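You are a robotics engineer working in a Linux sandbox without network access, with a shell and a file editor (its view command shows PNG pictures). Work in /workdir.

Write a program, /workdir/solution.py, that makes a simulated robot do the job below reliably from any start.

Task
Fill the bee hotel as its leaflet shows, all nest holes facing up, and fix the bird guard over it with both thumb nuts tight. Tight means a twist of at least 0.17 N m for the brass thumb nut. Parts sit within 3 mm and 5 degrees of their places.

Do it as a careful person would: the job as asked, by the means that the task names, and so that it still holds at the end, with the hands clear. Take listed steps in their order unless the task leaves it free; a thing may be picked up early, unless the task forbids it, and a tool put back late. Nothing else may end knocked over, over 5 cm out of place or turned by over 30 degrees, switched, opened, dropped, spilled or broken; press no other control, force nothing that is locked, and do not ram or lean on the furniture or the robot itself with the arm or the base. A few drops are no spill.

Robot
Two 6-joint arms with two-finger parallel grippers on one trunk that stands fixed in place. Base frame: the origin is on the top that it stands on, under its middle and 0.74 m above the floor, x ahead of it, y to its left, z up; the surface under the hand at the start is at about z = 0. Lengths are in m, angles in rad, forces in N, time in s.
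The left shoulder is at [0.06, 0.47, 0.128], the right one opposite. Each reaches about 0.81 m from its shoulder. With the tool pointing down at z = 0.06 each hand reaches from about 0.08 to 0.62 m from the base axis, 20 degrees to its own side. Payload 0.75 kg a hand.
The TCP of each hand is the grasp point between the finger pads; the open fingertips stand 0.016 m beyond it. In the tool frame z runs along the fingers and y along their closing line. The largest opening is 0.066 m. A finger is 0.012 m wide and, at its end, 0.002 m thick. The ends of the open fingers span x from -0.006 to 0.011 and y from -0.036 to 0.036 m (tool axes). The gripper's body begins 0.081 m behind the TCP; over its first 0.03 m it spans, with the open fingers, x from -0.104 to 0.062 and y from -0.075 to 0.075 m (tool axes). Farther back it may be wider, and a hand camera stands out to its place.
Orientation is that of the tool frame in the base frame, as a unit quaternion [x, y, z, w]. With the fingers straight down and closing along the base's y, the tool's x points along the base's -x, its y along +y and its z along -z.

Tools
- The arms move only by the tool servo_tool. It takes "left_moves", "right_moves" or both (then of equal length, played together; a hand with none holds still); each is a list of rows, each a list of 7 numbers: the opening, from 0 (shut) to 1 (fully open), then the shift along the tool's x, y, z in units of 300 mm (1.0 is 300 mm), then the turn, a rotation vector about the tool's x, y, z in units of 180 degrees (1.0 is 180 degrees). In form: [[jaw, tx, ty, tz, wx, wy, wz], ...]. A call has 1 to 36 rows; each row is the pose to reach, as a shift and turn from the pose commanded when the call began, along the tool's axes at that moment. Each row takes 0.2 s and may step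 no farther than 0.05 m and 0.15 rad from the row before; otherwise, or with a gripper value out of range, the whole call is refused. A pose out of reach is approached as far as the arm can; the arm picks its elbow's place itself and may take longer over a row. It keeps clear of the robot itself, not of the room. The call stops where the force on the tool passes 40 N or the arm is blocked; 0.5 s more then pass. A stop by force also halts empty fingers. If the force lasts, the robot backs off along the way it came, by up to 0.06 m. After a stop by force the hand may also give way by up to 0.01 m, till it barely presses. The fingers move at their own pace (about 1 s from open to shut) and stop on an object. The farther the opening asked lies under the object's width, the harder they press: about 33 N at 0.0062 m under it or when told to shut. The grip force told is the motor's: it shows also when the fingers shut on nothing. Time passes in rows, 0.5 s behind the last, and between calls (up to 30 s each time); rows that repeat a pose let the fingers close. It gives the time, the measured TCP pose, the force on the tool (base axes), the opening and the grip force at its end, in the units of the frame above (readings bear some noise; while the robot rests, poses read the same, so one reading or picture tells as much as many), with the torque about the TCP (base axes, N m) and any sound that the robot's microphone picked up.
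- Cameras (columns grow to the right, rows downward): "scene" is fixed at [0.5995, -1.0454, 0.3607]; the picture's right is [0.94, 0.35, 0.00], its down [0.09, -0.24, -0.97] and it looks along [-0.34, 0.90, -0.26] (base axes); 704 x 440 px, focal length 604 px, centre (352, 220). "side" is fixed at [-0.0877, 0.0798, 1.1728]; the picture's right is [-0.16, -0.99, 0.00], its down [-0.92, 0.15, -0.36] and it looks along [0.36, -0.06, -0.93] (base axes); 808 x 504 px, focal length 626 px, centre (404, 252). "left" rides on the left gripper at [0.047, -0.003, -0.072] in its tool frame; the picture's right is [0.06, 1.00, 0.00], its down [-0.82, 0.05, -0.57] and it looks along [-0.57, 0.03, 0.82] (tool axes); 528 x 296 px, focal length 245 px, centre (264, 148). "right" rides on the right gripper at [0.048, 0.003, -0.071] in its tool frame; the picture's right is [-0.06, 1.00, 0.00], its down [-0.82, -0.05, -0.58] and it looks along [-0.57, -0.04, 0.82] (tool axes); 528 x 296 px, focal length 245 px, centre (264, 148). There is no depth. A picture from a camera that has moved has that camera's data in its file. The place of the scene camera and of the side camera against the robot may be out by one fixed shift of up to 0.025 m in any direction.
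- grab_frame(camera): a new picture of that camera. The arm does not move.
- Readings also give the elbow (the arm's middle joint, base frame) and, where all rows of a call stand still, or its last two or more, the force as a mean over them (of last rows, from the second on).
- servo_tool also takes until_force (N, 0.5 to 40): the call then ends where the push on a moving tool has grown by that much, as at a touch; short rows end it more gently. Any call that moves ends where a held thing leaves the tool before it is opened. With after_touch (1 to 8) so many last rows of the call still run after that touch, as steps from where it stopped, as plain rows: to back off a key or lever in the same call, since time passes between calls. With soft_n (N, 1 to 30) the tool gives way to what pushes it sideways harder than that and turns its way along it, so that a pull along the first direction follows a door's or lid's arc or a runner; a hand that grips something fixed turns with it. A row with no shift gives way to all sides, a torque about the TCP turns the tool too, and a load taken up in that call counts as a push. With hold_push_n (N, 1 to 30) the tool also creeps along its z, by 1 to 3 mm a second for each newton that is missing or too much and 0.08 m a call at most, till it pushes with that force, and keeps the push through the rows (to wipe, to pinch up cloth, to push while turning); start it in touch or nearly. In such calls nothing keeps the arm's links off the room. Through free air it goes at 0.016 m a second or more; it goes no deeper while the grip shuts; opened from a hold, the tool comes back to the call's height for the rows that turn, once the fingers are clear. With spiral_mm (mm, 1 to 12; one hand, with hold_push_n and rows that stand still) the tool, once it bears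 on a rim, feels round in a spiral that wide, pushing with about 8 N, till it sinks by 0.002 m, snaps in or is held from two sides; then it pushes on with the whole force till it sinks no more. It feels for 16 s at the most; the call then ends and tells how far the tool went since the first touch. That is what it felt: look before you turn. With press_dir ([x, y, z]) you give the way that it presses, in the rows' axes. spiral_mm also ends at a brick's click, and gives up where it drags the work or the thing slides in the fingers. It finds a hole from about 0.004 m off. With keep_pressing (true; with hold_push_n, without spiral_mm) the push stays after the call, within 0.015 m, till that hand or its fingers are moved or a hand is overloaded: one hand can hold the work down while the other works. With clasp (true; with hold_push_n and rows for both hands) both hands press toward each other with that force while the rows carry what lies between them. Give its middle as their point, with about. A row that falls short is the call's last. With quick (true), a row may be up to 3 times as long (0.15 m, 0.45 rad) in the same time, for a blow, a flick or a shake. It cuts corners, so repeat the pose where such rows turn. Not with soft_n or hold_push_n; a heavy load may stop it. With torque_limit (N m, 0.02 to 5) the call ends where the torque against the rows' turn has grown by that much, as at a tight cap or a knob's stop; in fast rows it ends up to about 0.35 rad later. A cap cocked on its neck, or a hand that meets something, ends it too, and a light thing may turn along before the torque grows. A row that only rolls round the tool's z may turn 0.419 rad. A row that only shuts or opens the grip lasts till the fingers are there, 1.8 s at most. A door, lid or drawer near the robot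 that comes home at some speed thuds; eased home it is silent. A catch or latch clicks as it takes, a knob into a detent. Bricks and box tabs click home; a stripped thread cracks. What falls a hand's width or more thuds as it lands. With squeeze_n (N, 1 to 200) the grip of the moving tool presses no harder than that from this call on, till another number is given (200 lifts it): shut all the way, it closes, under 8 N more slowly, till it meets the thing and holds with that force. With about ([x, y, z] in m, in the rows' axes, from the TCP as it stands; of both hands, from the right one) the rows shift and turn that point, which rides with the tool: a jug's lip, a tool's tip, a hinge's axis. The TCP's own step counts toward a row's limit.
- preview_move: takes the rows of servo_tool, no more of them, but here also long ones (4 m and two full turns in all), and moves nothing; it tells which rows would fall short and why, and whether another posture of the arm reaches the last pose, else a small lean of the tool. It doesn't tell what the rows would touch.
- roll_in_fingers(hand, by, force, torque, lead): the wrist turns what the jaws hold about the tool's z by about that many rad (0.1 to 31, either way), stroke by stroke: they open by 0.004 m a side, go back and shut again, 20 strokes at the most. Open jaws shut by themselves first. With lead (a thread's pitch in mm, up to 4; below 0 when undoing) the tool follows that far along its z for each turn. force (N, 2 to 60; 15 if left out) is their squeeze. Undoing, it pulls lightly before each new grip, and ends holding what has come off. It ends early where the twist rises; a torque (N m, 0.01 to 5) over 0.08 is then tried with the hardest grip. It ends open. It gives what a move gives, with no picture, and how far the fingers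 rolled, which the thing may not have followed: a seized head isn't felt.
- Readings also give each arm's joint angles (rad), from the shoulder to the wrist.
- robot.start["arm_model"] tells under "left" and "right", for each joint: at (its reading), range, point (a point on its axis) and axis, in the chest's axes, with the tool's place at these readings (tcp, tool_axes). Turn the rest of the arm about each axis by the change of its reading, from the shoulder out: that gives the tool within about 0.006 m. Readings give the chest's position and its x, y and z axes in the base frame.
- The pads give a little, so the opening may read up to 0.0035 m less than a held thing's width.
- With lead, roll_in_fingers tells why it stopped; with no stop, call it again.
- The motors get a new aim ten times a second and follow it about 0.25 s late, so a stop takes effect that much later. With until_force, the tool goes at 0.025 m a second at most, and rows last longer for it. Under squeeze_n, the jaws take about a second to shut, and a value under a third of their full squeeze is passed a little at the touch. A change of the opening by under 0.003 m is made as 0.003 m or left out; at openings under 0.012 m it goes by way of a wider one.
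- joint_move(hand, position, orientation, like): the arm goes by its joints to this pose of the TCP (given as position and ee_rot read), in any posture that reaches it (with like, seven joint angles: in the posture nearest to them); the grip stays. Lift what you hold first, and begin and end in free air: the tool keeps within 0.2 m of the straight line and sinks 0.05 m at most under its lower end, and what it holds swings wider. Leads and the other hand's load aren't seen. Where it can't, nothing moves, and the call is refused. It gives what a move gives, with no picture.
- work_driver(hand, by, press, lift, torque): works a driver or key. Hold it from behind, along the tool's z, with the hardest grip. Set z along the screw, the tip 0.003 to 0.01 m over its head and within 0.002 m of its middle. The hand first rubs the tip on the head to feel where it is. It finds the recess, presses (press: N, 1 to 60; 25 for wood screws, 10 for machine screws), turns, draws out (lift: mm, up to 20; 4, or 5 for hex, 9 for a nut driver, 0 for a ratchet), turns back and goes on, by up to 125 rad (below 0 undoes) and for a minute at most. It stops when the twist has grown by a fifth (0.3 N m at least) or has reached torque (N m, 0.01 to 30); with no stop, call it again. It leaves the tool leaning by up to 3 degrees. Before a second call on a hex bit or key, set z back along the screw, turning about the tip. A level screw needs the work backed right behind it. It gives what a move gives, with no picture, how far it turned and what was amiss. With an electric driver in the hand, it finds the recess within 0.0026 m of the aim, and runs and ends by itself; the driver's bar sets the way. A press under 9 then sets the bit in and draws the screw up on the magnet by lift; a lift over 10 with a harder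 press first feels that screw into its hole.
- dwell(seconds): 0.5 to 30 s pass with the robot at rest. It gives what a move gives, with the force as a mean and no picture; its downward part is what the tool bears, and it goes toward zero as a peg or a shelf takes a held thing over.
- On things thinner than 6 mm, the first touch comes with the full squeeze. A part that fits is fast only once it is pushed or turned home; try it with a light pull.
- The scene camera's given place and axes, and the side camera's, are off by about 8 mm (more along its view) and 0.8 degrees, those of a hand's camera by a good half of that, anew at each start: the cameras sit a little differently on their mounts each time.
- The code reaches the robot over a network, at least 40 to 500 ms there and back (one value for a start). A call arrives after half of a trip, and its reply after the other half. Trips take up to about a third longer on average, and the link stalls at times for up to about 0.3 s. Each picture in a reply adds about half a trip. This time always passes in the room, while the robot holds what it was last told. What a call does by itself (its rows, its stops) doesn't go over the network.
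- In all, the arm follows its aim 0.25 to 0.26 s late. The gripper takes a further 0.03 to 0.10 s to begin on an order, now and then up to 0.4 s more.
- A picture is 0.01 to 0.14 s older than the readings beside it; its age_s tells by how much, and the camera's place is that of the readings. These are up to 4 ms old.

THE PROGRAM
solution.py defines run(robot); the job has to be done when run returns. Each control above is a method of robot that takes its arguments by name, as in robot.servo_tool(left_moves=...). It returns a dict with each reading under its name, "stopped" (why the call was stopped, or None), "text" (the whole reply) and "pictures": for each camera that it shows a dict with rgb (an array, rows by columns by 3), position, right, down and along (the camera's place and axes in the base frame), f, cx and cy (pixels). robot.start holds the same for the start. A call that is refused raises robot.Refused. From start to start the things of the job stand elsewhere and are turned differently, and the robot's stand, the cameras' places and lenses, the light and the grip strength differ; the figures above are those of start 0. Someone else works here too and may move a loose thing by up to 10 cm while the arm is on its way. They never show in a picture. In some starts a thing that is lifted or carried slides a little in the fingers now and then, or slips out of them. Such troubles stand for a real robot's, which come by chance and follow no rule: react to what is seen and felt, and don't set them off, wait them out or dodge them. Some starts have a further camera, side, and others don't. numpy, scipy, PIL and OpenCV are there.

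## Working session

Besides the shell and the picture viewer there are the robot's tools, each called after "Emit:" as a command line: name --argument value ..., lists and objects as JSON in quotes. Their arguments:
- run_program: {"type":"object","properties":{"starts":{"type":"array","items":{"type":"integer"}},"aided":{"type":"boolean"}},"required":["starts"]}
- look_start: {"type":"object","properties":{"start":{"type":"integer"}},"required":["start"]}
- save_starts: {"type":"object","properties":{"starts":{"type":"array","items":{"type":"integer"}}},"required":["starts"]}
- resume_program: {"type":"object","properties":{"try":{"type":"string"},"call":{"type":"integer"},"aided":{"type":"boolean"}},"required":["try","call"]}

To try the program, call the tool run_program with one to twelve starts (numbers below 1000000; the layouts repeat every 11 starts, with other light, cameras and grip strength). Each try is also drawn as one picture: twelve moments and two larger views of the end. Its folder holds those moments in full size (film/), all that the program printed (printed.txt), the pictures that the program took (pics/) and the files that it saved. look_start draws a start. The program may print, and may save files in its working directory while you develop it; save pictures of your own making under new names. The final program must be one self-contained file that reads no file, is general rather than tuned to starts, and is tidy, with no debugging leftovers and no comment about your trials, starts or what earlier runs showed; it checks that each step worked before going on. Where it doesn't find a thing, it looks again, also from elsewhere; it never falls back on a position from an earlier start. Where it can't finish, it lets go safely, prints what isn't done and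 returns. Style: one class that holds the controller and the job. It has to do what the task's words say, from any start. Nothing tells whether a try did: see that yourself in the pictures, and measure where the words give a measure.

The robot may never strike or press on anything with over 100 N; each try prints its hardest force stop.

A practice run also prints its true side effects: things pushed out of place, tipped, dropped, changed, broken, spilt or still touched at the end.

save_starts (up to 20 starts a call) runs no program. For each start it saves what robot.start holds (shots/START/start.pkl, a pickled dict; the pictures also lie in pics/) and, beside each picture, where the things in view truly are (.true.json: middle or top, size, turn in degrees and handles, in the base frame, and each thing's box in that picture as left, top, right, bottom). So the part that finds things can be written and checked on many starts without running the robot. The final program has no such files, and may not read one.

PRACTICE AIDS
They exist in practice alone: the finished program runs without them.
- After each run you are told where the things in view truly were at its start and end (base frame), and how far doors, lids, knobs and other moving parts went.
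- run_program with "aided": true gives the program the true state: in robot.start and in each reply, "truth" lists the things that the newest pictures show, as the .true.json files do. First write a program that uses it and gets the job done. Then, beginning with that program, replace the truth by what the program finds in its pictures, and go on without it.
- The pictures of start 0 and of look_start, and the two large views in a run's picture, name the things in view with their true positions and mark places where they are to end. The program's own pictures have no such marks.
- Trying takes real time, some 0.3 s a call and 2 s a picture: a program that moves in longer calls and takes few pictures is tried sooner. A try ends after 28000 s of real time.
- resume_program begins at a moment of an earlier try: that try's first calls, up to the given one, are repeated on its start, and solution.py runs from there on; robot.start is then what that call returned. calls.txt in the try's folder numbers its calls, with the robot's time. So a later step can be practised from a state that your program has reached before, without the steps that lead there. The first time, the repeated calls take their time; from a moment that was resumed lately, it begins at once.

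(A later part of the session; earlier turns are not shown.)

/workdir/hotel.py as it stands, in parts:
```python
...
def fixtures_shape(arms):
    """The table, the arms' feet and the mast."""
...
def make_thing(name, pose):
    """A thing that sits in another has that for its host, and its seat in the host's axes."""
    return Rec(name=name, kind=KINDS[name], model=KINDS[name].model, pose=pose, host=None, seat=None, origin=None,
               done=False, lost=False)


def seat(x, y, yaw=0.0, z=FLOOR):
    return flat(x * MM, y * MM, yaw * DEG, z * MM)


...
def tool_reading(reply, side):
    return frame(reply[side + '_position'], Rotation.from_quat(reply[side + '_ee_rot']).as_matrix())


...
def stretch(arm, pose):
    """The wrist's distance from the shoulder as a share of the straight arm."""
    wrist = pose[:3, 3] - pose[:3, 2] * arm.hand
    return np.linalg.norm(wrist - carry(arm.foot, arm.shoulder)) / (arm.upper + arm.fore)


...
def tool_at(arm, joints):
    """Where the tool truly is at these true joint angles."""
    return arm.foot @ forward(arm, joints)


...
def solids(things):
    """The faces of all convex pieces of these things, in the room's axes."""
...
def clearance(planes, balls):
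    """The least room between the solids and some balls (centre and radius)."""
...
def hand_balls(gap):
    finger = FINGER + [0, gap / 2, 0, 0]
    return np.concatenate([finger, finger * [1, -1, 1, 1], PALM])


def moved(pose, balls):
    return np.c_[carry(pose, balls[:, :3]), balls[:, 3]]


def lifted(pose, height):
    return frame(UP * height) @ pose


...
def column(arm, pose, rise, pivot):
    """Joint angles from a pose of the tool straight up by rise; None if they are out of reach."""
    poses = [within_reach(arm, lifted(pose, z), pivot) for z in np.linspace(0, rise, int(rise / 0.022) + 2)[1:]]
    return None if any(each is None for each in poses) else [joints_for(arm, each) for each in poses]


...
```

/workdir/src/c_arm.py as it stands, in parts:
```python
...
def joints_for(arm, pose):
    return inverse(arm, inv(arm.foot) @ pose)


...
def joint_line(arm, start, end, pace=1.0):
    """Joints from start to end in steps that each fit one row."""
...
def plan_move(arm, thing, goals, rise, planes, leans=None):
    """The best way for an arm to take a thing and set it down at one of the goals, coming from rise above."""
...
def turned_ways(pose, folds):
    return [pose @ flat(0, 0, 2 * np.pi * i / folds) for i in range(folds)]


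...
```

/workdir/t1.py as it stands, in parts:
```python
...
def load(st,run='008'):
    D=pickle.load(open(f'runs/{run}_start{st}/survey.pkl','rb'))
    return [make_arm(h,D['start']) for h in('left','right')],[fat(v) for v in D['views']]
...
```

```bash
cd /workdir && sed -n 301,600p src/e_job.py; cat lg.py sv.py ed.py
```

```text
            span = reach + thing.kind.radius + 0.08
            found = find_things(views, [thing.name], self.known(), centre - span, centre + span)[0]
            self.say('SEEK', thing.name, [(round(t.match, 2), round(float(t.score), 2), t.pose[:2, 3] - centre) for t in found])  #D
            if found and found[0].match > 0.6:
                thing.host, thing.lost = None, False
                return self.shift(thing, found[0].pose)
        self.peek()  #D
        raise RuntimeError('the %s is nowhere to be seen' % thing.name)

    def confirm(self, plan):
        """Looks at a thing and its neighbours from above before the hand comes down among them."""
        arm, thing = plan.arm, plan.thing
        arm.anchored = False
        self.set_jaw(arm, FULL_GAP)
        view = self.look_at(carry(thing.pose, UP * thing.kind.level / 2), 0.23, [arm], joints_for(arm, thing.pose @ plan.grip)[5])
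        if view is None:
            return
        for other in self.things:
            if not other.host and other.name != 'leaflet' and np.linalg.norm(other.pose[:2, 3] - thing.pose[:2, 3]) < 0.13 + other.kind.radius:
                fit = self.sight(view, other, spread(2.5, 2.5, 0.7, 0.3, 0.3, 2))
                shown = fit.count > 0.35 * len(other.model.points) ** 0.8 or other is thing
                other.lost = shown and fit.match < 0.42
                if shown and fit.match > 0.6:
                    self.shift(other, levelled(fit.pose))
        if any(other.lost for other in self.things):
            raise RuntimeError('something has been moved')

    # ------------------------------------------------------------ handling

    def pick(self, plan):
        arm, thing, grip = plan.arm, plan.thing, plan.grip
        self.set_jaw(arm, thing.kind.width + OPEN_BY)
        self.travel(arm, lifted(thing.pose @ grip, thing.kind.height - carry(grip, thing.kind.pad)[2] + 0.022))
        fit = self.sight(self.look(arm), thing, spread(2.5, 2.5, 0.7, 0.4, 0.4, 2))
        if fit.match < 0.42:
            (thing.host or thing).lost = True
            raise RuntimeError('the %s is not where it was' % thing.name)
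        thing.pose = fit.pose
        self.glide(arm, lifted(thing.pose @ grip, 0.012))
        self.approach(arm, thing.pose @ grip, thing.kind.pad[None], 1.1 * MM, 6)
        reply = self.set_jaw(arm, 0, squeeze_n=thing.kind.squeeze)
        self.say('  gripped', arm.gap * 1000, reply[arm.side + '_grasp_force'])  #D
        if abs(arm.gap - thing.kind.width) > 6 * MM:
            self.open_and_rise(arm, thing.kind.width + OPEN_BY)
            raise RuntimeError('the grip on the %s failed' % thing.name)
        hold = inv(self.tool(arm)) @ thing.pose
        hold[1, 3] -= carry(hold, carry(grip, thing.kind.pad))[1]
        thing.origin = Rec(pose=thing.pose, host=thing.host, seat=thing.seat)
        arm.held, arm.hold, thing.host = thing, hold, None
        self.glide(arm, lifted(tool_at(arm, arm.goal), 0.025))
        self.sight_held(arm, self.look(arm))

    def open_and_rise(self, arm, gap, rise=0.035):
        arm.held = None
        self.set_jaw(arm, gap)
        self.glide(arm, lifted(tool_at(arm, arm.goal), rise))

    def set_down(self, arm, pose):
        """Stands the held thing on the table."""
        thing = arm.held
        self.travel(arm, lifted(pose, 0.02) @ inv(arm.hold))
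        self.sight_held(arm, self.look(arm))
        self.approach(arm, lifted(pose, 3 * MM) @ inv(arm.hold), carry(arm.hold, thing.kind.foot), 2 * MM, 3)
        self.glide(arm, lifted(pose, -2 * MM) @ inv(arm.hold), 0.003)
        thing.pose = levelled(self.tool(arm) @ arm.hold)
        self.open_and_rise(arm, thing.kind.width + OPEN_BY)

    def height_over(self, arm, target):
        """How far the highest corner of the held thing's foot is above a pose."""
        return carry(inv(target) @ self.tool(arm) @ arm.hold, arm.held.kind.foot)[:, 2].max()

    def lower(self, arm, target, start):
        """Lets the held thing down from start above its seat, as far as the fingers have room. Tells if it got there."""
        kind, goal, planes = arm.held.kind, target @ inv(arm.hold), self.obstacles(arm.held)
        end = next((rise for rise in np.arange(-1.5, 20) * MM if room_for(planes, goal, kind.width + LET_GO_BY, [rise]) > 0.7 * MM), None)
        if end is None:
            raise RuntimeError('there is no room for the fingers')
        for height in np.linspace(start, end, int((start - end) / 0.009) + 2)[1:]:
            reply = self.glide(arm, lifted(goal, height), 0.004)
            self.say('  down', round(height * 1000), (step_of(inv(target) @ self.tool(arm) @ arm.hold) - height * np.r_[UP, 0, 0, 0]) * [1e3, 1e3, 1e3, 57.3, 57.3, 57.3], reply[arm.side + '_wrist_force'], quiet=True)  #D
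            if (inv(goal) @ self.tool(arm))[:3, 3] @ goal[2, :3] > height + 5.5 * MM:
                self.say('  BLOCKED at', height * 1000)  #D
                return False
        self.sight_held(arm, self.look(arm))
        self.say('  bottom', end * 1000, self.height_over(arm, target) * 1000)  #D
        return self.height_over(arm, target) < max(end, 0) + 4 * MM

    def hover(self, arm, host, seat):
        """Brings the held thing over its seat, and finds both afresh."""
        thing = arm.held
        for height in (max(each, thing.kind.entry + 0.012) for each in (0.148, 0.12, 0.1)):
            pose = lifted(host.pose @ seat, height - (host.pose @ seat)[2, 3]) @ inv(arm.hold)
            if reachable(arm, pose):
                break
        self.travel(arm, pose)
        self.size_up(arm, host)

    def size_up(self, arm, host):
        view = self.look(arm)
        self.sight_held(arm, view)
        self.sight_host(view, host)

    def line_up(self, arm, target, entry, shift):
        """Stands the held thing just over the mouth of its seat, which lies entry above the seat."""
        kind = arm.held.kind
        goal = frame(np.r_[shift, 0] * kind.slack) @ target @ inv(arm.hold)
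        if not reachable(arm, lifted(goal, entry + 0.012), 0.998):
            raise RuntimeError('the %s has swung too far in the fingers' % arm.held.name)
        self.approach(arm, lifted(goal, entry + 2 * MM), carry(arm.hold, kind.foot), 0.75 * kind.slack, 14)

    def insert(self, arm, host, seat):
        """Tries the held thing in its seat until it goes in, lets go of it there and checks how it sits."""
        thing = arm.held
        self.hover(arm, host, seat)
        entry = min(thing.kind.entry, host.kind.height + host.pose[2, 3]) - (host.pose @ seat)[2, 3]
        for shift in SEARCH:
            self.glide(arm, lifted(host.pose @ seat, entry + 0.012) @ inv(arm.hold))
            self.size_up(arm, host)
            target = host.pose @ seat
            self.line_up(arm, target, entry, shift)
            self.dip(arm, 0.007)
            self.sight_held(arm, self.look(arm))
            height = self.height_over(arm, target)
            self.say('  dipped', (height - entry) * 1000, step_of(inv(target) @ thing.pose)[[0, 1, 3, 4, 5]] * [1e3, 1e3, 57.3, 57.3, 57.3])  #D
            if height < entry - 2.2 * MM and self.lower(arm, target, height):
                break
            now = tool_at(arm, arm.goal)
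            self.glide(arm, lifted(now, entry + 0.012 - (inv(target) @ now @ arm.hold)[2, 3]), 0.006)
        else:
            raise RuntimeError("the %s doesn't go in" % thing.name)
        self.put(thing, host, seat)
        self.open_and_rise(arm, thing.kind.width + LET_GO_BY)
        view = self.look(arm)
        self.sight_host(view, host)
        fit = self.sight(view, thing, spread(1, 1, 4, 1, 1, 2), 3)
        self.say('NOTE', 'seat %.2f %.1f' % (fit.match, (fit.pose - thing.pose)[2, 3] * 1000)) if fit.match < 0.5 or abs((fit.pose - thing.pose)[2, 3]) > 0.003 else 0  #D

    def put_back(self, arm):
        origin = arm.held.origin
        if origin.host:
            self.insert(arm, origin.host, origin.seat)
        else:
            self.set_down(arm, levelled(origin.pose))

    def choose(self, name, goals):
        """The best move for one thing of this name: to one of the goals, or else to a place on the way there."""
        things, kind = self.loose(name), KINDS[name]
        rise = max(kind.entry + 0.012, 0.1) - goals[0][2, 3]
        plan = cheapest(plan_move(arm, thing, goals, rise, self.obstacles(thing)) for thing in things for arm in self.arms)
        if not plan or (plan.cost > 4 and name != 'tube'):
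            stage = cheapest(plan_stage(self.arms, thing, goals, rise, self.obstacles(thing)) for thing in things)
            if stage and (not plan or stage.cost + 2 < plan.cost):
                plan = stage
        if not plan:
            raise RuntimeError('no arm can bring the %s to its place' % name)
        self.say('STEP', name, plan.arm.side, 'lean %.0f cost %.1f' % (np.arccos(min(1, -plan.grip[2, 2])) / DEG, plan.cost), 'goal', plan.goal[:3, 3])  #D
        return plan

    def fit_in(self, name, host, seat):
        """Takes one thing of this name to its seat, or to a place on the way. Tells if it has arrived."""
        plan = self.choose(name, turned_ways(host.pose @ seat, KINDS[name].folds))
        turned = inv(host.pose) @ plan.goal
        self.confirm(plan)
        self.pick(plan)
        if plan.goal[2, 3] < 0.005:
            self.set_down(plan.arm, plan.goal)
            return False
        self.insert(plan.arm, host, turned)
        plan.thing.done = True
        return True

    # ------------------------------------------------------------ the nuts

    def sight_nut(self, arm, nut):
        """Finds the case and a nut on its stud afresh. Gives the nut's height over the guard."""
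        view = self.look(arm)
        self.sight_host(view, self.case)
        on_stud = frame((np.sign(nut.seat[0, 3]) * POST_X * MM, 0, nut.seat[2, 3]))
        fit = self.sight(view, nut, spread(0.7, 0.7, 2, 1, 1, 1), 3, self.case.pose @ on_stud)
        if fit.match < 0.45:
            raise RuntimeError('the nut is not on its stud')
        self.put(nut, self.case, frame((inv(self.case.pose) @ fit.pose)[:3, 3]))
        self.say('  nut', nut.seat[2, 3] * 1000 - CLAMP, nut.seat[:2, 3] * 1000, self.case.pose[:2, 3] * 1000, yaw_of(self.case.pose) / DEG)  #D
        return nut.seat[2, 3] - CLAMP * MM

    def stroke(self, arm, nut, start, inset, squeeze):
        """Turns the wrist back above a nut and grips it, inset toward the middle of the pads."""
        self.turn_wrist(arm, start)
        self.sight_nut(arm, nut)
        pose = turning_pose(arm, nut) @ flat(0, 0, start) @ frame((-inset, 0, 0))
        self.approach(arm, pose, NUT_PAD[None], 0.9 * MM, 10)
        self.set_jaw(arm, 0, squeeze_n=squeeze)
        if abs(arm.gap - nut.kind.width) > 4 * MM:
            self.open_and_rise(arm, NUT_GAP)
            raise RuntimeError('the grip on the nut failed')

    def tighten(self, arm, nut, idle):
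        """Turns on in small steps with the hardest grip. Gives the twist reached, beyond what turning idly takes."""
        self.stroke(arm, nut, -0.25, 3 * MM, 200)
        twists, most = [], 0
        while len(twists) < 16 and most < FULL_TWIST:
            twists.append(self.turn_wrist(arm, arm.goal[5] + 0.03)['twist'] - idle)
            most = max(most, sum(twists[-3:]) / 3)
        self.open_and_rise(arm, NUT_GAP, 0.016)
        self.say('NOTE', 'twist %.2f n %d idle %.2f' % (most, len(twists), idle))  #D
        self.say('  twists', np.array(twists))  #D
        return most

    def screw(self, stud):
        """Runs the nut on a stud down by strokes of the wrist, and tightens it. Tells if it is tight."""
        nut = min((thing for thing in self.things if thing.name == 'nut' and thing.done),
                  key=lambda thing: np.linalg.norm(thing.seat[:2, 3] - stud[:2, 3]))
        poses = [(arm, turning_pose(arm, nut)) for arm in self.arms]
        options = [(pose[2, 2] + 0.01 * stretch(arm, pose), arm, pose) for arm, pose in poses if pose is not None]
        if not options:
            raise RuntimeError('no arm reaches the nut')
        _, arm, pose = min(options, key=lambda option: option[0])
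        lean = np.linalg.norm(pose[:2, 2])
        swing = 2.85 if lean < SKEW else np.arcsin(SKEW / lean)
        self.say('STEP screw', arm.side, 'lean %.0f' % (lean / DEG), swing)  #D
        self.set_jaw(arm, NUT_GAP)
        self.travel(arm, lifted(pose, 0.02))
        idle = [0.05]
        for _ in range(int(25 / swing) + 2):
            self.stroke(arm, nut, -swing, MM, 16)
            reply = self.turn_wrist(arm, swing, torque_limit=0.1)
            self.open_and_rise(arm, NUT_GAP, 0.016)
            if not reply['stopped']:
                idle.append(reply['twist'])
            if reply['stopped'] or nut.seat[2, 3] < (CLAMP + 0.3) * MM:
                twist = self.tighten(arm, nut, np.median(idle))
                for _ in range(2):
                    if 0.1 < twist < FULL_TWIST:
                        twist = max(twist, self.tighten(arm, nut, np.median(idle)))
                if twist > LEAST_TWIST:
                    if self.sight_nut(arm, nut) < 2.2 * MM:
                        return True
                    self.stroke(arm, nut, swing, MM, 200)
                    self.turn_wrist(arm, -swing)
                    self.open_and_rise(arm, NUT_GAP, 0.016)
        return False

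    # ------------------------------------------------------------ the whole job

    def clear_up(self):
        """Puts back what a hand still holds, and finds what has been lost."""
        for thing in self.things:
            if thing.lost:
                self.seek(thing)
        for arm in self.arms:
            if arm.held:
                self.put_back(arm)

    def persist(self, step, *arguments):
        """Repeats a step until it has worked."""
        reason = 'it did not work'
        for _ in range(8):
            try:
                self.clear_up()
                if step(*arguments):
                    return
            except (RuntimeError, self.robot.Refused) as trouble:
                reason = trouble
                self.say('TROUBLE', trouble)  #D
                self.peek()  #D
                if 'nowhere' in str(trouble): break  #D
        raise RuntimeError(reason)

    def steps(self):
        """The leaflet's steps in their order: what each achieves, the method that does it and its arguments."""
        holder = next(thing for thing in self.things if thing.name == 'tube holder')
        steps = [(name + ' in the case', self.fit_in, name, self.case, place) for name, place in FILLING]
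        steps += [('tube in the holder', self.fit_in, 'tube', holder, seat(x, y, 0, 16))
                  for x, y in rectangle(-HOLE_XY, HOLE_XY, -HOLE_XY, HOLE_XY)]
        steps.append(('guard on the posts', self.fit_in, 'guard', self.case, seat(0, 0, 0, POST)))
        for stud in (seat(-POST_X, 0, 0, THREAD), seat(POST_X, 0, 0, THREAD)):
            steps += [('nut on its stud', self.fit_in, 'nut', self.case, stud), ('nut tight', self.screw, stud)]
        return steps

    def work(self, first=None):
        left = [('anything',)]
        try:
            if first is None: self.survey()
            left = self.steps()[first or 0:]
            while left:
                self.save(19 - len(left))  #D
                self.persist(*left[0][1:])
                left.pop(0)
        except (RuntimeError, self.robot.Refused) as trouble:
            print('Not done: %s (%s).' % (', '.join(step[0] for step in left), trouble))
        self.save(20)  #D
        for arm in self.arms:
            self.park(arm)
"""per-step summary of logs"""
import sys,re
for run in sys.argv[1:]:
    out=[];cur=None
    for l in open(f'runs/{run}/log.txt'):
        w=l.split()
        if len(w)<3: continue
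        if w[2]=='STEP':
            m=re.search(r'STEP (.*) (left|right) lean (\d+)',l); cur=[f"{w[0]}:{m[1][:4].strip()}{m[2][0].upper()}{m[3]}"]; out.append(cur)
        elif cur is None: continue
        elif w[2]=='dipped': cur.append('.' if float(w[3])<-2.2 else 'x')
        elif w[2]=='BLOCKED': cur.append('B')
        elif w[2]=='bottom': cur.append('' if float(w[4])<max(float(w[3]),0)+4 else 'b')
        elif w[2]=='TROUBLE': cur.append(' [%s %s]'%(w[0],' '.join(w[3:])[:60]))
        elif w[2]=='STOPPED': cur.append('!')
        elif w[2]=='SEEK': cur.append(' <%s>'%' '.join(w[3:])[:60])
        elif w[2]=='NOTE': cur.append(' {%s}'%' '.join(w[3:])[:70])
        elif w[2]=='held':
            v=[float(x) for x in re.search(r'\[(.*)\]',l)[1].split()]
            if abs(v[2])>4: cur.append('(s%.0f)'%v[2])
    print(run,' '.join(''.join(c) for c in out))
"""show saved views: python sv.py RUN n n n [-s scale] [-r raw] [-b x0,y0,x1,y1]"""
import sys,pickle,cv2,numpy as np,glob
import hotel as H
from dev import fat
from mont import mont
def loadv(run,n):
    d=pickle.load(open(f'runs/{run}/vw/{int(n):04d}.pkl','rb')); v=fat(d); v.camera=d['camera']; v.mount=d['mount']; H.mask_fingers(v,v.mount)
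    T=[H.make_thing(a,b) for a,b,c in d['things']]
    if d['held']: T[d['held']].pose=v.camera@H.inv(v.mount)@d['hold']
    v.things=T; v.held=T[d['held']] if d['held'] else None
    return v
def draw(v,s=2,raw=False,box=None,things=None):
    im=cv2.resize(v.rgb[:,:,::-1].astype(np.uint8),None,fx=s,fy=s,interpolation=cv2.INTER_CUBIC)
    T=v.things if things is None else things
    if not raw:
      for t in T:
        e=H.seen_edges(v,t.model,H.inv(v.camera)@t.pose,H.seen_from(v,[u for u in T if u is not t]),spacing=3,apart=0)
        for u in (e.pixels+0.5)*s-0.5: cv2.circle(im,tuple(np.round(u*16).astype(int).tolist()),11,(255,0,255) if t is not getattr(v,'held',None) else (255,128,0),-1,cv2.LINE_AA,4)
    if box is not None: im=im[max(0,int(box[1]*s)):int(box[3]*s),max(0,int(box[0]*s)):int(box[2]*s)]
    return im
if __name__=='__main__':
    import argparse
    p=argparse.ArgumentParser(); p.add_argument('run'); p.add_argument('n',nargs='+'); p.add_argument('-s',type=float,default=1.5); p.add_argument('-r',action='store_true'); p.add_argument('-b'); p.add_argument('-c',type=int,default=2); p.add_argument('-o',default='v/a.png')
    a=p.parse_args(); box=a.b and [float(x) for x in a.b.split(',')]
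    ims=[]
    for n in a.n:
        im=draw(loadv(a.run,n),a.s,a.r,box).copy(); cv2.putText(im,n,(3,14),0,.5,(0,0,255),1); ims.append(im)
    mont(ims,min(a.c,len(ims)),a.o,labels=False)
def sub(f,a,b,n=1):
    f='/workdir/'+f; s=open(f).read(); assert a in s,(f,a); open(f,'w').write(s.replace(a,b) if n==0 else s.replace(a,b,n))
def between(f,a,b,new):
    f='/workdir/'+f; s=open(f).read(); i=s.index(a); j=s.index(b,i+1) if b else len(s); open(f,'w').write(s[:i]+new+s[j:])
```

```bash
cd /workdir && ls runs && python lg.py 017_start11 017_start12 017_start13 017_start14 017_start15 017_start16 011_start5 011_start8 011_start1 012_start8 2>&1 | cut -c1-1100
```

```text
002_start0
003_start1
004_start0
004_start5
004_start8
005_start8
006_start8
007_start8
008_start0
008_start1
008_start10
008_start2
008_start3
008_start4
008_start5
008_start6
008_start7
008_start8
008_start9
009_start0
009_start5
009_start8
010_start5
011_start1
011_start5
011_start8
012_start8
013_start5
014_start5
015_start5
016_start5
017_start11
017_start12
017_start13
017_start14
017_start15
017_start16
017_start11 71:longL10. 104:shorR20. 139:shorR10. 173:loftL28. 210:bambR20. 244:blueR10. 274:reedR0. 304:oakR20. 335:tubeR10. 367:bircL35. 400:tubeR10. 434:tubeR10. 469:tubeR10. 501:tubeR10. 536:guarL20x.B. 583:nutR20. 611:screL0! {twist 0.30 n 9 idle 0.06} 733:nutR0 [752 the grip on the nut failed] 753:nutR0 [770 the grip on the nut failed] 771:nutR0 [788 the grip on the nut failed] 789:nutR0 [806 the grip on the nut failed] 807:nutR0. 833:screR0! {twist 0.28 n 10 idle 0.09}
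017_start12 71:longL0. 110:shorR0 132:shorL28. 170:shorR28. 210:loftL0. 246:bambR35. 279:blueL28. 313:reedR28.B. 355:oakR20(s-6) 374:oakL0! [391 the oak block slipped out of the fingers] <oak block [(np.float32(0.38), 0.14, array([-0.16, 0.02]))]> <oak block [(np.float32(0.34), 0.21, array([-0.19, 0.21]))]> <oak block [(np.float32(0.44), 0.31, array([0.37, 0.29]))]> [451 the oak block is nowhere to be seen]
017_start13 71:longL0. 106:shorR0 128:shorL20. 166:shorR10 188:shorL20x. 228:loftL10 [237 the loft is not where it was] <loft [(np.float32(0.95), 0.85, array([ 0.01, -0.08]))]> 247:loftL10x. 290:bambL20. 321:blueL0. 353:reedR28. 385:oakR20 404:oakL0. 437:tubeR28.B. 480:bircR20(s-6).B. 522:tubeL20.B.Bx. 581:tubeL28. 616:tubeR35xx. 668:tubeR28. 699:guarL0. 729:nutL0. 757:screL0 {twist 0.01 n 16 idle 0.07}! {twist 0.26 n 16 idle 0.07} {twist 0.26 n 16 idle 0.07} {twist 0.28 n 3 idle 0.07} 941:nutR20. 982:screL0! {twist 0.29 n 14 idle 0.07}
017_start14 71:longL0(s-8).B.B.Bx.B.Bx.B.B.B.B(s6)xx. [229 there is no room for the fingers](s5) 237:longL0xxx.B. 321:shorL28. 355:shorR0 376:shorL10. 410:loftL10x. 453:bambR0 472:bambL0. 504:blueR35. 536:reedR20. 568:oakR42. 599:tubeR28. 633:bircR20. 664:tubeL20. 698:tubeL28. 732:tubeR28x. 772:tubeR28xxxxxxxxxxxxxxx. 917:guarL0. 949:nutL10. 973:screL0 {twist 0.05 n 16 idle 0.05}! {twist 0.30 n 5 idle 0.05} 1113:nutR20. 1146:screL0! {twist 0.29 n 16 idle 0.05}
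017_start15 71:longL0. 108:shorR20x. 162:shorR20x. 214:loftL0.B. 263:bambL10. 293:blueL42. 323:reedR35. 357:oakR10. 390:tubeR20xx. 441:bircR28. 479:tubeR20. 520:tubeR20. {seat 0.81 -3.6} 556:tubeR20.Bx. {seat 0.95 -6.2} 607:tubeR20. {seat 0.79 -3.2} 641:guarL10. 670:nutR20. {seat 0.96 -4.2} 703:screL0! {twist 0.29 n 5 idle 0.07} 829:nutR28. 858:screL10 {twist 0.01 n 16 idle 0.08} {twist 0.03 n 16 idle 0.08}! {twist 0.29 n 8 idle 0.08}
017_start16 71:longL0(s-7). 106:shorR20. 143:shorR10. 179:loftL0. 215:bambL0 [223 the bamboo bundle is not where it was] <bamboo bundle [(np.float32(0.93), 0.95, array([-0.04, -0.06]> 233:bambL0. 264:blueR20. 297:reedR20. 327:oakR0. 357:tubeR10(s-5)xx. 401:bircR35. 434:tubeR0. {seat 0.75 -3.1} 467:tubeR10. 498:tubeR0x. 541:tubeR10. 573:guarL10xxxxx. 639:nutR0. 667:screR0! {twist 0.26 n 16 idle 0.05} {twist 0.25 n 16 idle 0.05} {twist 0.24 n 16 idle 0.05} 839:nutR20 [841 no clear way for the right arm] 842:nutR20 [844 no clear way for the right arm] 845:nutR20 [847 no clear way for the right arm] 848:nutR20 [850 no clear way for the right arm] 851:nutR20 [853 no clear way for the right arm] 854:nutR20 [856 no clear way for the right arm] 857:nutR20 [859 no clear way for the right arm] 860:nutR20 [862 no clear way for the right arm]
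011_start5 71:longL0. 104:shorR20. 138:shorR10. 172:loftL0. 208:bambL0. 239:blueR10. 272:reedR20. 303:oakR0. 333:tubeR10. 363:bircR35. 397:tubeR0.(s-5) 432:tubeR10(s-4). 467:tubeR10. 503:tubeR10(s-4)x.B. 554:guarL0.B.B.b.bxxxxxx.bxxxxxxx [744 the guard doesn't go in] 751:guarL0.B.B.b.bxxx.b.bx.bxxxx.
011_start8 71:longL10(s-7). 112:shorR20. 148:shorR20. 187:loftL20x. 233:bambR28. 264:blueR20! [276 the blue block slipped out of the fingers] <blue block [(np.float32(0.97), 0.78, array([-0., 0.]))]> 286:blueR20. 318:reedR10. 349:oakR28. 379:tubeR28(s-5). 409:bircR0. 439:tubeR10. 473:tubeR10. 513:tubeR10x.B(s4). 571:tubeR10x.B(s5). 625:guarL10.
011_start1 71:longL0x. 120:shorR28.b [165 the short divider has swung too far in the fingers] 172:shorR28. 204:shorR20. 243:loftL0. 278:bambR35 [287 the bamboo bundle is not where it was] <bamboo bundle [(np.float32(0.9), 0.94, array([-0.09, -0.02])> 295:bambR35. 327:blueL28. 362:reedR28. 395:oakR20 415:oakL0. 448:tubeR0 469:tubeL0. 500:bircL10. 532:tubeL10. 569:tubeL10. 604:tubeL20. 637:tubeL28.(s19)b. [678 there is no room for the fingers] 686:tubeL28.(s15)b(s-5)xx. [753 there is no room for the fingers] 761:tubeL28.(s21)b(s-9)x. [823 there is no room for the fingers] 831:tubeL28. 866:guarL0xxxxxxxxxxxxxx!xxxx [1041 the guard doesn't go in] 1049:guarL0xx.bxx!xxxxxxxxxxxxx [1277 the guard doesn't go in] 1286:guarL0xxxxxxxxxxxxx!xxxxx [1476 the guard doesn't go in] 1484:guarL0xxxxxxxxxxxxxxxxxx [1639 the guard doesn't go in] 1647:guarL0xxxxxxx!xxxxxxxx!xxx [1845 the guard doesn't go in] 1854:guarL0xxxxxxxxxxxxxxxxxx [2032 the guard doesn't go in] 2039:guarL0xxxxxxxxxxxxxxxxxx [2227 the guard doesn't go in] 2235:guarL0xx!xx!x!xx!xx!xxx!xx!xxxx [2564 the guard doesn't go in]
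012_start8 675:nutR0!
```

```bash
cd /workdir && tail -32 runs/017_start16/log.txt | cut -c1-160; cat > t15.py <<'E'
import pickle,numpy as np,hotel as H
from hotel import *
np.set_printoptions(precision=3,suppress=True)
S=pickle.load(open('runs/017_start16/state_17.pkl','rb'))
arms=[Rec(**a) for a in S['arms']]
T=[]
for d in S['things']:
    t=make_thing(d['name'],d['pose']); vars(t).update(d); T.append(t)
fx=Rec(model=fixtures_shape(arms),pose=np.eye(4))
a=arms[1]; st=tool_at(a,a.goal); print(st, a.goal, stretch(a,st))
for t in T+[fx]:
    c=[clearance(solids([t]),moved(lifted(st,z),hand_balls(g))) for g in (0.037,0.066) for z in (0,1e-4,0.01,0.02)]
    if min(c)<0.02: print(getattr(t,'name','fx'),np.array(c)*1000)
print(column(a,st,0.03,np.zeros(3)))
print([ (t.name,t.pose[:3,3]) for t in T if t.name=='nut'])
E
python t15.py
```

```text
816 1499 NOTE twist 0.25 n 16 idle 0.05
816 1499   twists [-0.03  0.12  0.16  0.16  0.2   0.31  0.26  0.19  0.19  0.17  0.15  0.17  0.14  0.15  0.1   0.09]
818 1501 ~  look [ 0.34 -0.13  0.01  1.27 -0.46 -1.33]
818 1501   sight case match 0.90 n 224 [-0.32  0.2   0.36 -0.05  0.08 -0.06]
818 1501   sight nut match 0.83 n 94 [-0.04  0.12 -0.02 -0.07 -0.04 -0.  ]
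818 1501   nut -0.58 [-103.04    0.12] [264.09   0.15] 7.49
819 1504 ~  run-up err [ 0.9   1.47 -0.28  0.43 -2.72  6.78] miss [ 0.36 -0.74  0.61] 0.74
819 1504   approached 1 [ 0.36 -0.74  0.61] 0.74
838 1524 NOTE twist 0.24 n 16 idle 0.05
838 1524   twists [-0.02  0.03  0.11  0.15  0.18  0.24  0.24  0.24  0.18  0.14  0.15  0.14  0.12  0.05  0.13  0.12]
839 1524 ~  look [ 0.12 -0.18  0.    0.99 -0.24 -1.27]
839 1524   sight case match 0.89 n 352 [ 0.43 -0.1   0.12  0.18 -0.09 -0.03]
839 1524   sight nut match 0.83 n 93 [ 0.11  0.08  0.26 -0.15  0.32  0.  ]
839 1524   nut -0.32 [-102.89    0.08] [264.53   0.1 ] 7.46
839 1524 CHECKPOINT 17 call 839
839 1524 STEP nut right lean 20 cost 1.4 goal [0.37 0.01 0.13]
841 1530 TROUBLE no clear way for the right arm
842 1530 STEP nut right lean 20 cost 1.4 goal [0.37 0.01 0.13]
844 1535 TROUBLE no clear way for the right arm
845 1535 STEP nut right lean 20 cost 1.4 goal [0.37 0.01 0.13]
847 1540 TROUBLE no clear way for the right arm
848 1540 STEP nut right lean 20 cost 1.4 goal [0.37 0.01 0.13]
850 1545 TROUBLE no clear way for the right arm
851 1545 STEP nut right lean 20 cost 1.4 goal [0.37 0.01 0.13]
853 1550 TROUBLE no clear way for the right arm
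854 1550 STEP nut right lean 20 cost 1.4 goal [0.37 0.01 0.13]
856 1555 TROUBLE no clear way for the right arm
857 1555 STEP nut right lean 20 cost 1.4 goal [0.37 0.01 0.13]
859 1560 TROUBLE no clear way for the right arm
860 1560 STEP nut right lean 20 cost 1.4 goal [0.37 0.01 0.13]
862 1566 TROUBLE no clear way for the right arm
863 1566 CHECKPOINT 20 call 863
[[-0.435 -0.901 -0.     0.162]
 [-0.901  0.435 -0.    -0.01 ]
 [ 0.    -0.    -1.     0.158]
 [ 0.     0.     0.     1.   ]] [1.352 0.4   1.249 0.006 1.492 0.23 ] 0.8646152442278295
case [13.539 13.539 15.456 25.441 26.461 26.561 26.839 26.842]
nut [ 6.778  6.878 16.763 26.763 17.484 17.484 17.486 26.758]
guard [11.85  11.95  16.456 26.456  6.461  6.561 16.461 26.461]
[array([1.351, 0.397, 1.203, 0.006, 1.54 , 0.23 ]), array([1.351, 0.397, 1.154, 0.006, 1.59 , 0.23 ])]
[('nut', array([ 0.056, -0.08 ,  0.   ])), ('nut', array([ 0.162, -0.014,  0.122]))]
```

```bash
cd /workdir && cat >> t15.py <<'E'
nut=[t for t in T if t.name=='nut'][0]
pl=solids([t for t in T if t is not nut]+[fx])
plan=plan_move(a,nut,turned_ways(T[0].pose@seat(POST_X,0,0,THREAD),24),0.149-0.1277,pl)
print(plan.cost, joints_for(a,nut.pose@plan.grip))
end=lifted(nut.pose@plan.grip,0.014-0.009+0.022)
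pl=solids(T+[fx])
for st in (st,lifted(st,0.1)):
  for height in (0.165, 0.135, 0.112, 0.2, 0.24):
    hand=hand_balls(0.037)
    rises = [max(height - moved(pose, hand)[:, 2].min(), 1e-4) for pose in (st, end)]
    up, down = column(a, st, rises[0], np.zeros(3)), column(a, end, rises[1], np.zeros(3))
    if up is None or down is None: print(height,up is None,down is None); continue
    fine=joint_line(a,up[-1],down[-1],0.5)
    f=lambda J:np.array([clearance(pl,moved(tool_at(a,j),hand)) for j in J])*1000
    print(height,f(up).round(),f(fine).round(),f(down).round())
E
python t15.py | tail -22
```

```text
[[-0.435 -0.901 -0.     0.162]
 [-0.901  0.435 -0.    -0.01 ]
 [ 0.    -0.    -1.     0.158]
 [ 0.     0.     0.     1.   ]] [1.352 0.4   1.249 0.006 1.492 0.23 ] 0.8646152442278295
case [13.539 13.539 15.456 25.441 26.461 26.561 26.839 26.842]
nut [ 6.778  6.878 16.763 26.763 17.484 17.484 17.486 26.758]
guard [11.85  11.95  16.456 26.456  6.461  6.561 16.461 26.461]
[array([1.351, 0.397, 1.203, 0.006, 1.54 , 0.23 ]), array([1.351, 0.397, 1.154, 0.006, 1.59 , 0.23 ])]
[('nut', array([ 0.056, -0.08 ,  0.   ])), ('nut', array([ 0.162, -0.014,  0.122]))]
1.4124743745944544 [ 1.605  0.152  2.185 -0.084  0.457  0.194]
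0.165 [27.] [30. 26. 17.  8.  1.  2. 12. 16. 10.] [10. 10. 10. 10. 10. 10. 10.]
0.135 [7.] [ 7.  8. 12.  8.  1.  2. 12. 16. 10.] [10. 10. 10. 10. 10.]
0.112 [7.] [ 4.  3.  8.  8.  0.  0. 11. 16. 10.] [10. 10. 10. 10.]
0.2 [24. 30. 30.] [30. 26. 17.  8.  0.  2. 12. 16. 10.] [10. 10. 10. 10. 10. 10. 10. 10.]
0.24 [25. 30. 30. 30. 30.] [30. 26. 17.  7. -0.  1. 11. 15. 10.] [10. 10. 10. 10. 10. 10. 10. 10. 10. 10.]
0.165 [30.] [30. 27. 18. 10.  2. -5. -2.  9. 14. 10.] [10. 10. 10. 10. 10. 10. 10.]
0.135 [30.] [30. 28. 20. 12.  5. -2. -8. -2.  9. 13. 10.] [10. 10. 10. 10. 10.]
0.112 [30.] [ 30.  29.  21.  14.   7.   0.  -6. -10.  -2.   9.  12.  10.] [10. 10. 10. 10.]
0.2 [30.] [30. 25. 16.  6. -1. -2.  9. 15. 10.] [10. 10. 10. 10. 10. 10. 10. 10.]
0.24 [30.] [30. 26. 16.  7. -0.  0. 11. 15. 10.] [10. 10. 10. 10. 10. 10. 10. 10. 10. 10.]
```

```bash
cd /workdir && cat > t16.py <<'E'
import pickle,re,collections
for s in range(11,17):
    L=pickle.load(open(f'runs/017_start{s}/calls.pkl','rb'))['log']
    C=collections.defaultdict(list)
    for n,name,kw,r in L:
        t=r.get('text','')
        t=re.sub(r'-?\d+\.?\d*','#',t)
        for line in t.split('\n'):
            if re.match(r'^(t|left_\w+( angles)?|right_\w+( angles)?|chest \w+):',line): continue
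            C[line[:230]].append(n)
    for k,v in C.items(): print(s,len(v),v[:4],k)
E
python t16.py | cut -c1-300 | head -70
```

```text
11 213 [2, 4, 5, 7] left_mean force: [#, #, #]
11 213 [2, 4, 5, 7] right_mean force: [#, #, #]
11 238 [2, 5, 7, 9] left joints allow a turn about the tool's z of: [#, #]
11 506 [4, 34, 36, 38] right joints allow a turn about the tool's z of: [#, #]
11 203 [6, 8, 10, 12] taken
11 1 [713] stopped in row # (left hand): the torque grew by the amount asked; the commanded pose is now the measured one
11 31 [741, 743, 744, 745] right hand out of reach, approached as far as the arm can: row # (row #: the arm would meet the robot's body; short by # m and # rad)
11 1 [948] stopped in row # (right hand): the torque grew by the amount asked; the commanded pose is now the measured one
12 123 [2, 4, 5, 7] left_mean force: [#, #, #]
12 123 [2, 4, 5, 7] right_mean force: [#, #, #]
12 156 [2, 5, 7, 9] left joints allow a turn about the tool's z of: [#, #]
12 162 [4, 34, 36, 38] right joints allow a turn about the tool's z of: [#, #]
12 123 [6, 8, 10, 12] taken
12 1 [391] heard: thud
12 1 [391] stopped in row # (left hand): the held thing left the tool; the commanded pose is now the measured one
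13 228 [2, 4, 5, 7] left_mean force: [#, #, #]
13 228 [2, 4, 5, 7] right_mean force: [#, #, #]
13 613 [2, 5, 7, 9] left joints allow a turn about the tool's z of: [#, #]
13 251 [4, 34, 36, 38] right joints allow a turn about the tool's z of: [#, #]
13 225 [6, 8, 10, 12] taken
13 2 [883, 1087] stopped in row # (left hand): the torque grew by the amount asked; the commanded pose is now the measured one
13 3 [951, 952, 953] right hand out of reach, approached as far as the arm can: row # (row #: the arm would meet the robot's body; short by # m and # rad)
14 223 [2, 4, 5, 7] left_mean force: [#, #, #]
14 223 [2, 4, 5, 7] right_mean force: [#, #, #]
14 656 [2, 5, 7, 9] left joints allow a turn about the tool's z of: [#, #]
14 329 [4, 34, 36, 38] right joints allow a turn about the tool's z of: [#, #]
14 272 [6, 8, 10, 12] taken
14 1 [1098] stopped in row # (left hand): the held thing left the tool; the commanded pose is now the measured one
14 1 [1251] stopped in row # (left hand): the torque grew by the amount asked; the commanded pose is now the measured one
15 253 [2, 4, 5, 7] left_mean force: [#, #, #]
15 253 [2, 4, 5, 7] right_mean force: [#, #, #]
15 575 [2, 5, 7, 9] left joints allow a turn about the tool's z of: [#, #]
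15 386 [4, 34, 36, 38] right joints allow a turn about the tool's z of: [#, #]
15 235 [6, 8, 10, 12] taken
15 2 [811, 1196] stopped in row # (left hand): the torque grew by the amount asked; the commanded pose is now the measured one
16 192 [2, 4, 5, 7] left_mean force: [#, #, #]
16 192 [2, 4, 5, 7] right_mean force: [#, #, #]
16 149 [2, 5, 7, 9] left joints allow a turn about the tool's z of: [#, #]
16 490 [4, 34, 36, 38] right joints allow a turn about the tool's z of: [#, #]
16 207 [6, 8, 10, 12] taken
16 1 [768] stopped in row # (right hand): the torque grew by the amount asked; the commanded pose is now the measured one
```

```bash
cd /workdir && cat > t16.py <<'E'
import pickle,re,collections,numpy as np
from hotel import *
np.set_printoptions(precision=3,suppress=True,linewidth=160)
for s,ns in ((11,range(738,750)),(13,range(947,956))):
    D=pickle.load(open(f'runs/017_start{s}/calls.pkl','rb')); L=D['log']
    for n,name,kw,r in L:
        if n in ns and 't' in r and 'right_position' in r:
            m=[l for l in r['text'].split('\n') if 'out of' in l]
            print(s,n,np.array(r['right_position']),np.array(r['right_joint angles']),m and m[0][60:])
    print(D['start']['arm_model']['right']['point'][1])
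E
python t16.py; sed -n '/^1085 /,/^1113 /p' runs/017_start14/log.txt | cut -c1-170
```

```text
11 738 [ 0.167 -0.377  0.158] [ 0.782 -0.728  0.     2.412 -0.047  1.466 -0.639] []
11 740 [ 0.167 -0.377  0.158] [ 0.782 -0.728  0.     2.412 -0.047  1.466 -0.639] []
11 741 [ 0.17  -0.359  0.053] [ 0.838 -0.511  0.     2.67  -0.047  0.977 -0.75 ] ow 11 (row 11: the arm would meet the robot's body; short by 0.004 m and 0.0 rad)
11 743 [ 0.17  -0.359  0.052] [ 0.838 -0.511  0.     2.67  -0.047  0.977 -0.75 ] ow 1 (row 1: the arm would meet the robot's body; short by 0.008 m and 0.0 rad)
11 744 [ 0.17  -0.359  0.052] [ 0.845 -0.51   0.     2.674 -0.056  0.972 -0.733] ow 5 (row 5: the arm would meet the robot's body; short by 0.003 m and 0.0 rad)
11 745 [ 0.171 -0.359  0.05 ] [ 0.845 -0.499  0.     2.676 -0.056  0.96  -0.735] ow 1 (row 1: the arm would meet the robot's body; short by 0.006 m and 0.017 rad)
11 746 [ 0.171 -0.358  0.049] [ 0.855 -0.497  0.     2.677 -0.065  0.949 -0.716] ow 3 (row 3: the arm would meet the robot's body; short by 0.005 m and 0.017 rad)
11 747 [ 0.17  -0.359  0.049] [ 0.862 -0.497  0.     2.679 -0.073  0.958 -0.703] ow 5 (row 5: the arm would meet the robot's body; short by 0.004 m and 0.0 rad)
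11 748 [ 0.17  -0.359  0.049] [ 0.867 -0.497  0.     2.676 -0.073  0.965 -0.703] ow 6 (row 6: the arm would meet the robot's body; short by 0.004 m and 0.0 rad)
11 749 [ 0.169 -0.359  0.049] [ 0.867 -0.497  0.     2.677 -0.073  0.967 -0.703] ow 6 (row 6: the arm would meet the robot's body; short by 0.004 m and 0.0 rad)
[0.06, -0.47, 0.0]
13 947 [ 0.202 -0.351  0.159] [ 0.656 -0.541  0.     2.306  0.037  1.407 -0.412] []
13 948 [ 0.212 -0.341  0.045] [ 0.63  -0.543  0.     2.763  0.133  0.599 -0.253] []
13 950 [ 0.212 -0.341  0.03 ] [ 0.63  -0.482  0.     2.793  0.152  0.51  -0.269] []
13 951 [ 0.211 -0.34   0.028] [ 0.641 -0.475  0.     2.8    0.143  0.492 -0.255] ow 6 (row 6: the arm would meet the robot's body; short by 0.004 m and 0.0 rad)
13 952 [ 0.21  -0.341  0.029] [ 0.644 -0.478  0.     2.798  0.134  0.503 -0.241] ow 5 (row 5: the arm would meet the robot's body; short by 0.004 m and 0.0 rad)
13 953 [ 0.209 -0.34   0.029] [ 0.642 -0.482  0.     2.8    0.147  0.504 -0.264] ow 7 (row 7: the arm would meet the robot's body; short by 0.005 m and 0.0 rad)
13 954 [ 0.21  -0.34   0.028] [ 0.648 -0.475  0.     2.8    0.141  0.496 -0.246] []
13 955 [ 0.21  -0.34   0.028] [ 0.646 -0.471  0.     2.794  0.138  0.504 -0.246] []
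[0.06, -0.47, 0.0]
```

```bash
cd /workdir && cat > t16.py <<'E'
import pickle,re,collections,numpy as np
from hotel import *
np.set_printoptions(precision=3,suppress=True,linewidth=160)
for s in range(11,17):
    D=pickle.load(open(f'runs/017_start{s}/calls.pkl','rb')); L=D['log']; R=[]
    for n,name,kw,r in L:
        if 'right_position' in r:
          for side,sh in (('right',(0.06,-0.47)),('left',(0.06,0.47))):
            if side+'_moves' not in kw: continue
            B=moved(tool_reading(r,side),hand_balls(r[side+'_finger_gap']))
            d=np.hypot(*(B[:,:2]-sh).T)-B[:,3]; m=B[:,2]<0.19
            if m.any():
              i=np.argmin(d+~m)
              if d[i]<0.115: R.append((n,side[0],round(d[i]*1000),round(B[i,2]*1000),round(r[side+'_joint angles'][3],2),'X' if 'out of' in r['text'] else ''))
    print(s,R[::max(1,len(R)//14)])
print(np.array(D['start']['arm_model']['right']['range']))
E
python t16.py; awk '$1>=1088 && $1<=1113' runs/017_start14/log.txt | cut -c1-170
```

```text
11 [(737, 'r', 97, 188, 2.41, ''), (744, 'r', 86, 141, 2.67, 'X'), (748, 'r', 87, 138, 2.68, 'X'), (752, 'r', 98, 167, 2.58, ''), (761, 'r', 95, 131, 2.69, 'X'), (765, 'r', 97, 112, 2.69, 'X'), (769, 'r', 96, 113, 2.69, ''), (777, 'r', 86, 143, 2.67, 'X'), (782, 'r', 87, 137, 2.68, 'X'), (786, 'r', 86, 137, 2.68, ''), (794, 'r', 105, 188, 2.41, ''), (799, 'r', 87, 138, 2.68, 'X'), (803, 'r', 86, 138, 2.68, 'X'), (808, 'r', 98, 167, 2.58, ''), (817, 'r', 91, 108, 2.73, '')]
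12 []
13 [(78, 'l', 112, 188, 2.49, ''), (80, 'l', 109, 156, 2.57, ''), (81, 'l', 111, 148, 2.58, ''), (82, 'l', 110, 144, 2.59, ''), (83, 'l', 110, 144, 2.59, ''), (84, 'l', 111, 169, 2.54, ''), (948, 'r', 107, 176, 2.76, ''), (950, 'r', 100, 182, 2.79, ''), (951, 'r', 100, 180, 2.8, 'X'), (952, 'r', 100, 181, 2.8, 'X'), (953, 'r', 99, 181, 2.8, 'X'), (954, 'r', 100, 180, 2.8, ''), (955, 'r', 101, 181, 2.79, ''), (956, 'r', 100, 181, 2.8, ''), (957, 'r', 100, 181, 2.8, ''), (958, 'r', 111, 182, 2.74, '')]
14 []
15 [(78, 'l', 109, 185, 2.51, ''), (80, 'l', 109, 152, 2.58, ''), (81, 'l', 110, 143, 2.6, ''), (82, 'l', 109, 140, 2.61, ''), (83, 'l', 109, 139, 2.61, ''), (84, 'l', 109, 164, 2.56, '')]
16 []
[[-3.054  3.054]
 [-1.815  1.222]
 [ 0.     0.   ]
 [ 0.035  3.107]
 [-3.054  3.054]
 [-1.833  2.199]
 [-3.054  3.054]]
1088 2190 NOTE twist 0.05 n 16 idle 0.05
1088 2190   twists [-0.03 -0.01 -0.   -0.02  0.03  0.01  0.    0.03  0.01  0.02  0.08 -0.    0.08 -0.    0.04 -0.01]
1092 2197 ~  look [-0.3   0.11  0.2   1.6  -4.91 -9.76]
1092 2197   sight case match 0.83 n 219 [-0.06 -0.12  0.57  0.05  0.11 -0.02]
1092 2197   sight nut match 0.90 n 83 [-0.65 -0.51 -1.42  0.56 -0.31  0.  ]
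1092 2197   nut -0.71 [-103.65   -0.51] [314.09 114.56] -87.35
1093 2200 ~  run-up err [ 0.35 -0.85  2.27  2.67 -4.28 -0.02] miss [-0.63 -0.3   0.35] 0.63
1093 2200   approached 1 [-0.63 -0.3   0.35] 0.63
1098 2215 STOPPED stopped in row 7 (left hand): the held thing left the tool; the commanded pose is now the measured one
1103 2224 ~  look [-0.05 -0.15 -0.19 -0.86  0.33 -8.08]
1103 2224   sight case match 0.54 n 494 [ 0.24 -8.03 -1.13  0.4  -0.23  3.33]
1103 2224   sight nut match 0.77 n 82 [ 1.1  -0.81  1.68  0.43  0.33 -0.  ]
1103 2224   nut 0.97 [-101.9    -0.81] [306.09 113.94] -84.02
1104 2228 ~  run-up err [-2.96 -0.52  5.13  5.96 -6.53 -2.23] miss [-0.01 -0.23  1.3 ] 0.23
1104 2228   approached 1 [-0.01 -0.23  1.3 ] 0.23
1112 2238 NOTE twist 0.30 n 5 idle 0.05
1112 2238   twists [0.25 0.23 0.26 0.31 0.33]
1113 2238 ~  look [-0.1   0.15 -0.01  1.05 -0.82 -1.08]
1113 2238   sight case match 0.86 n 420 [ 0.06 -0.81  0.07  0.1   0.05  0.62]
1113 2238   sight nut match 0.92 n 85 [-0.18  0.23 -0.86  0.14  0.24  0.  ]
1113 2238   nut 0.12 [-103.18    0.23] [305.29 113.8 ] -83.39
1113 2238 CHECKPOINT 17 call 1113
1113 2238 STEP nut right lean 20 cost 1.3 goal [0.32 0.01 0.13]
```

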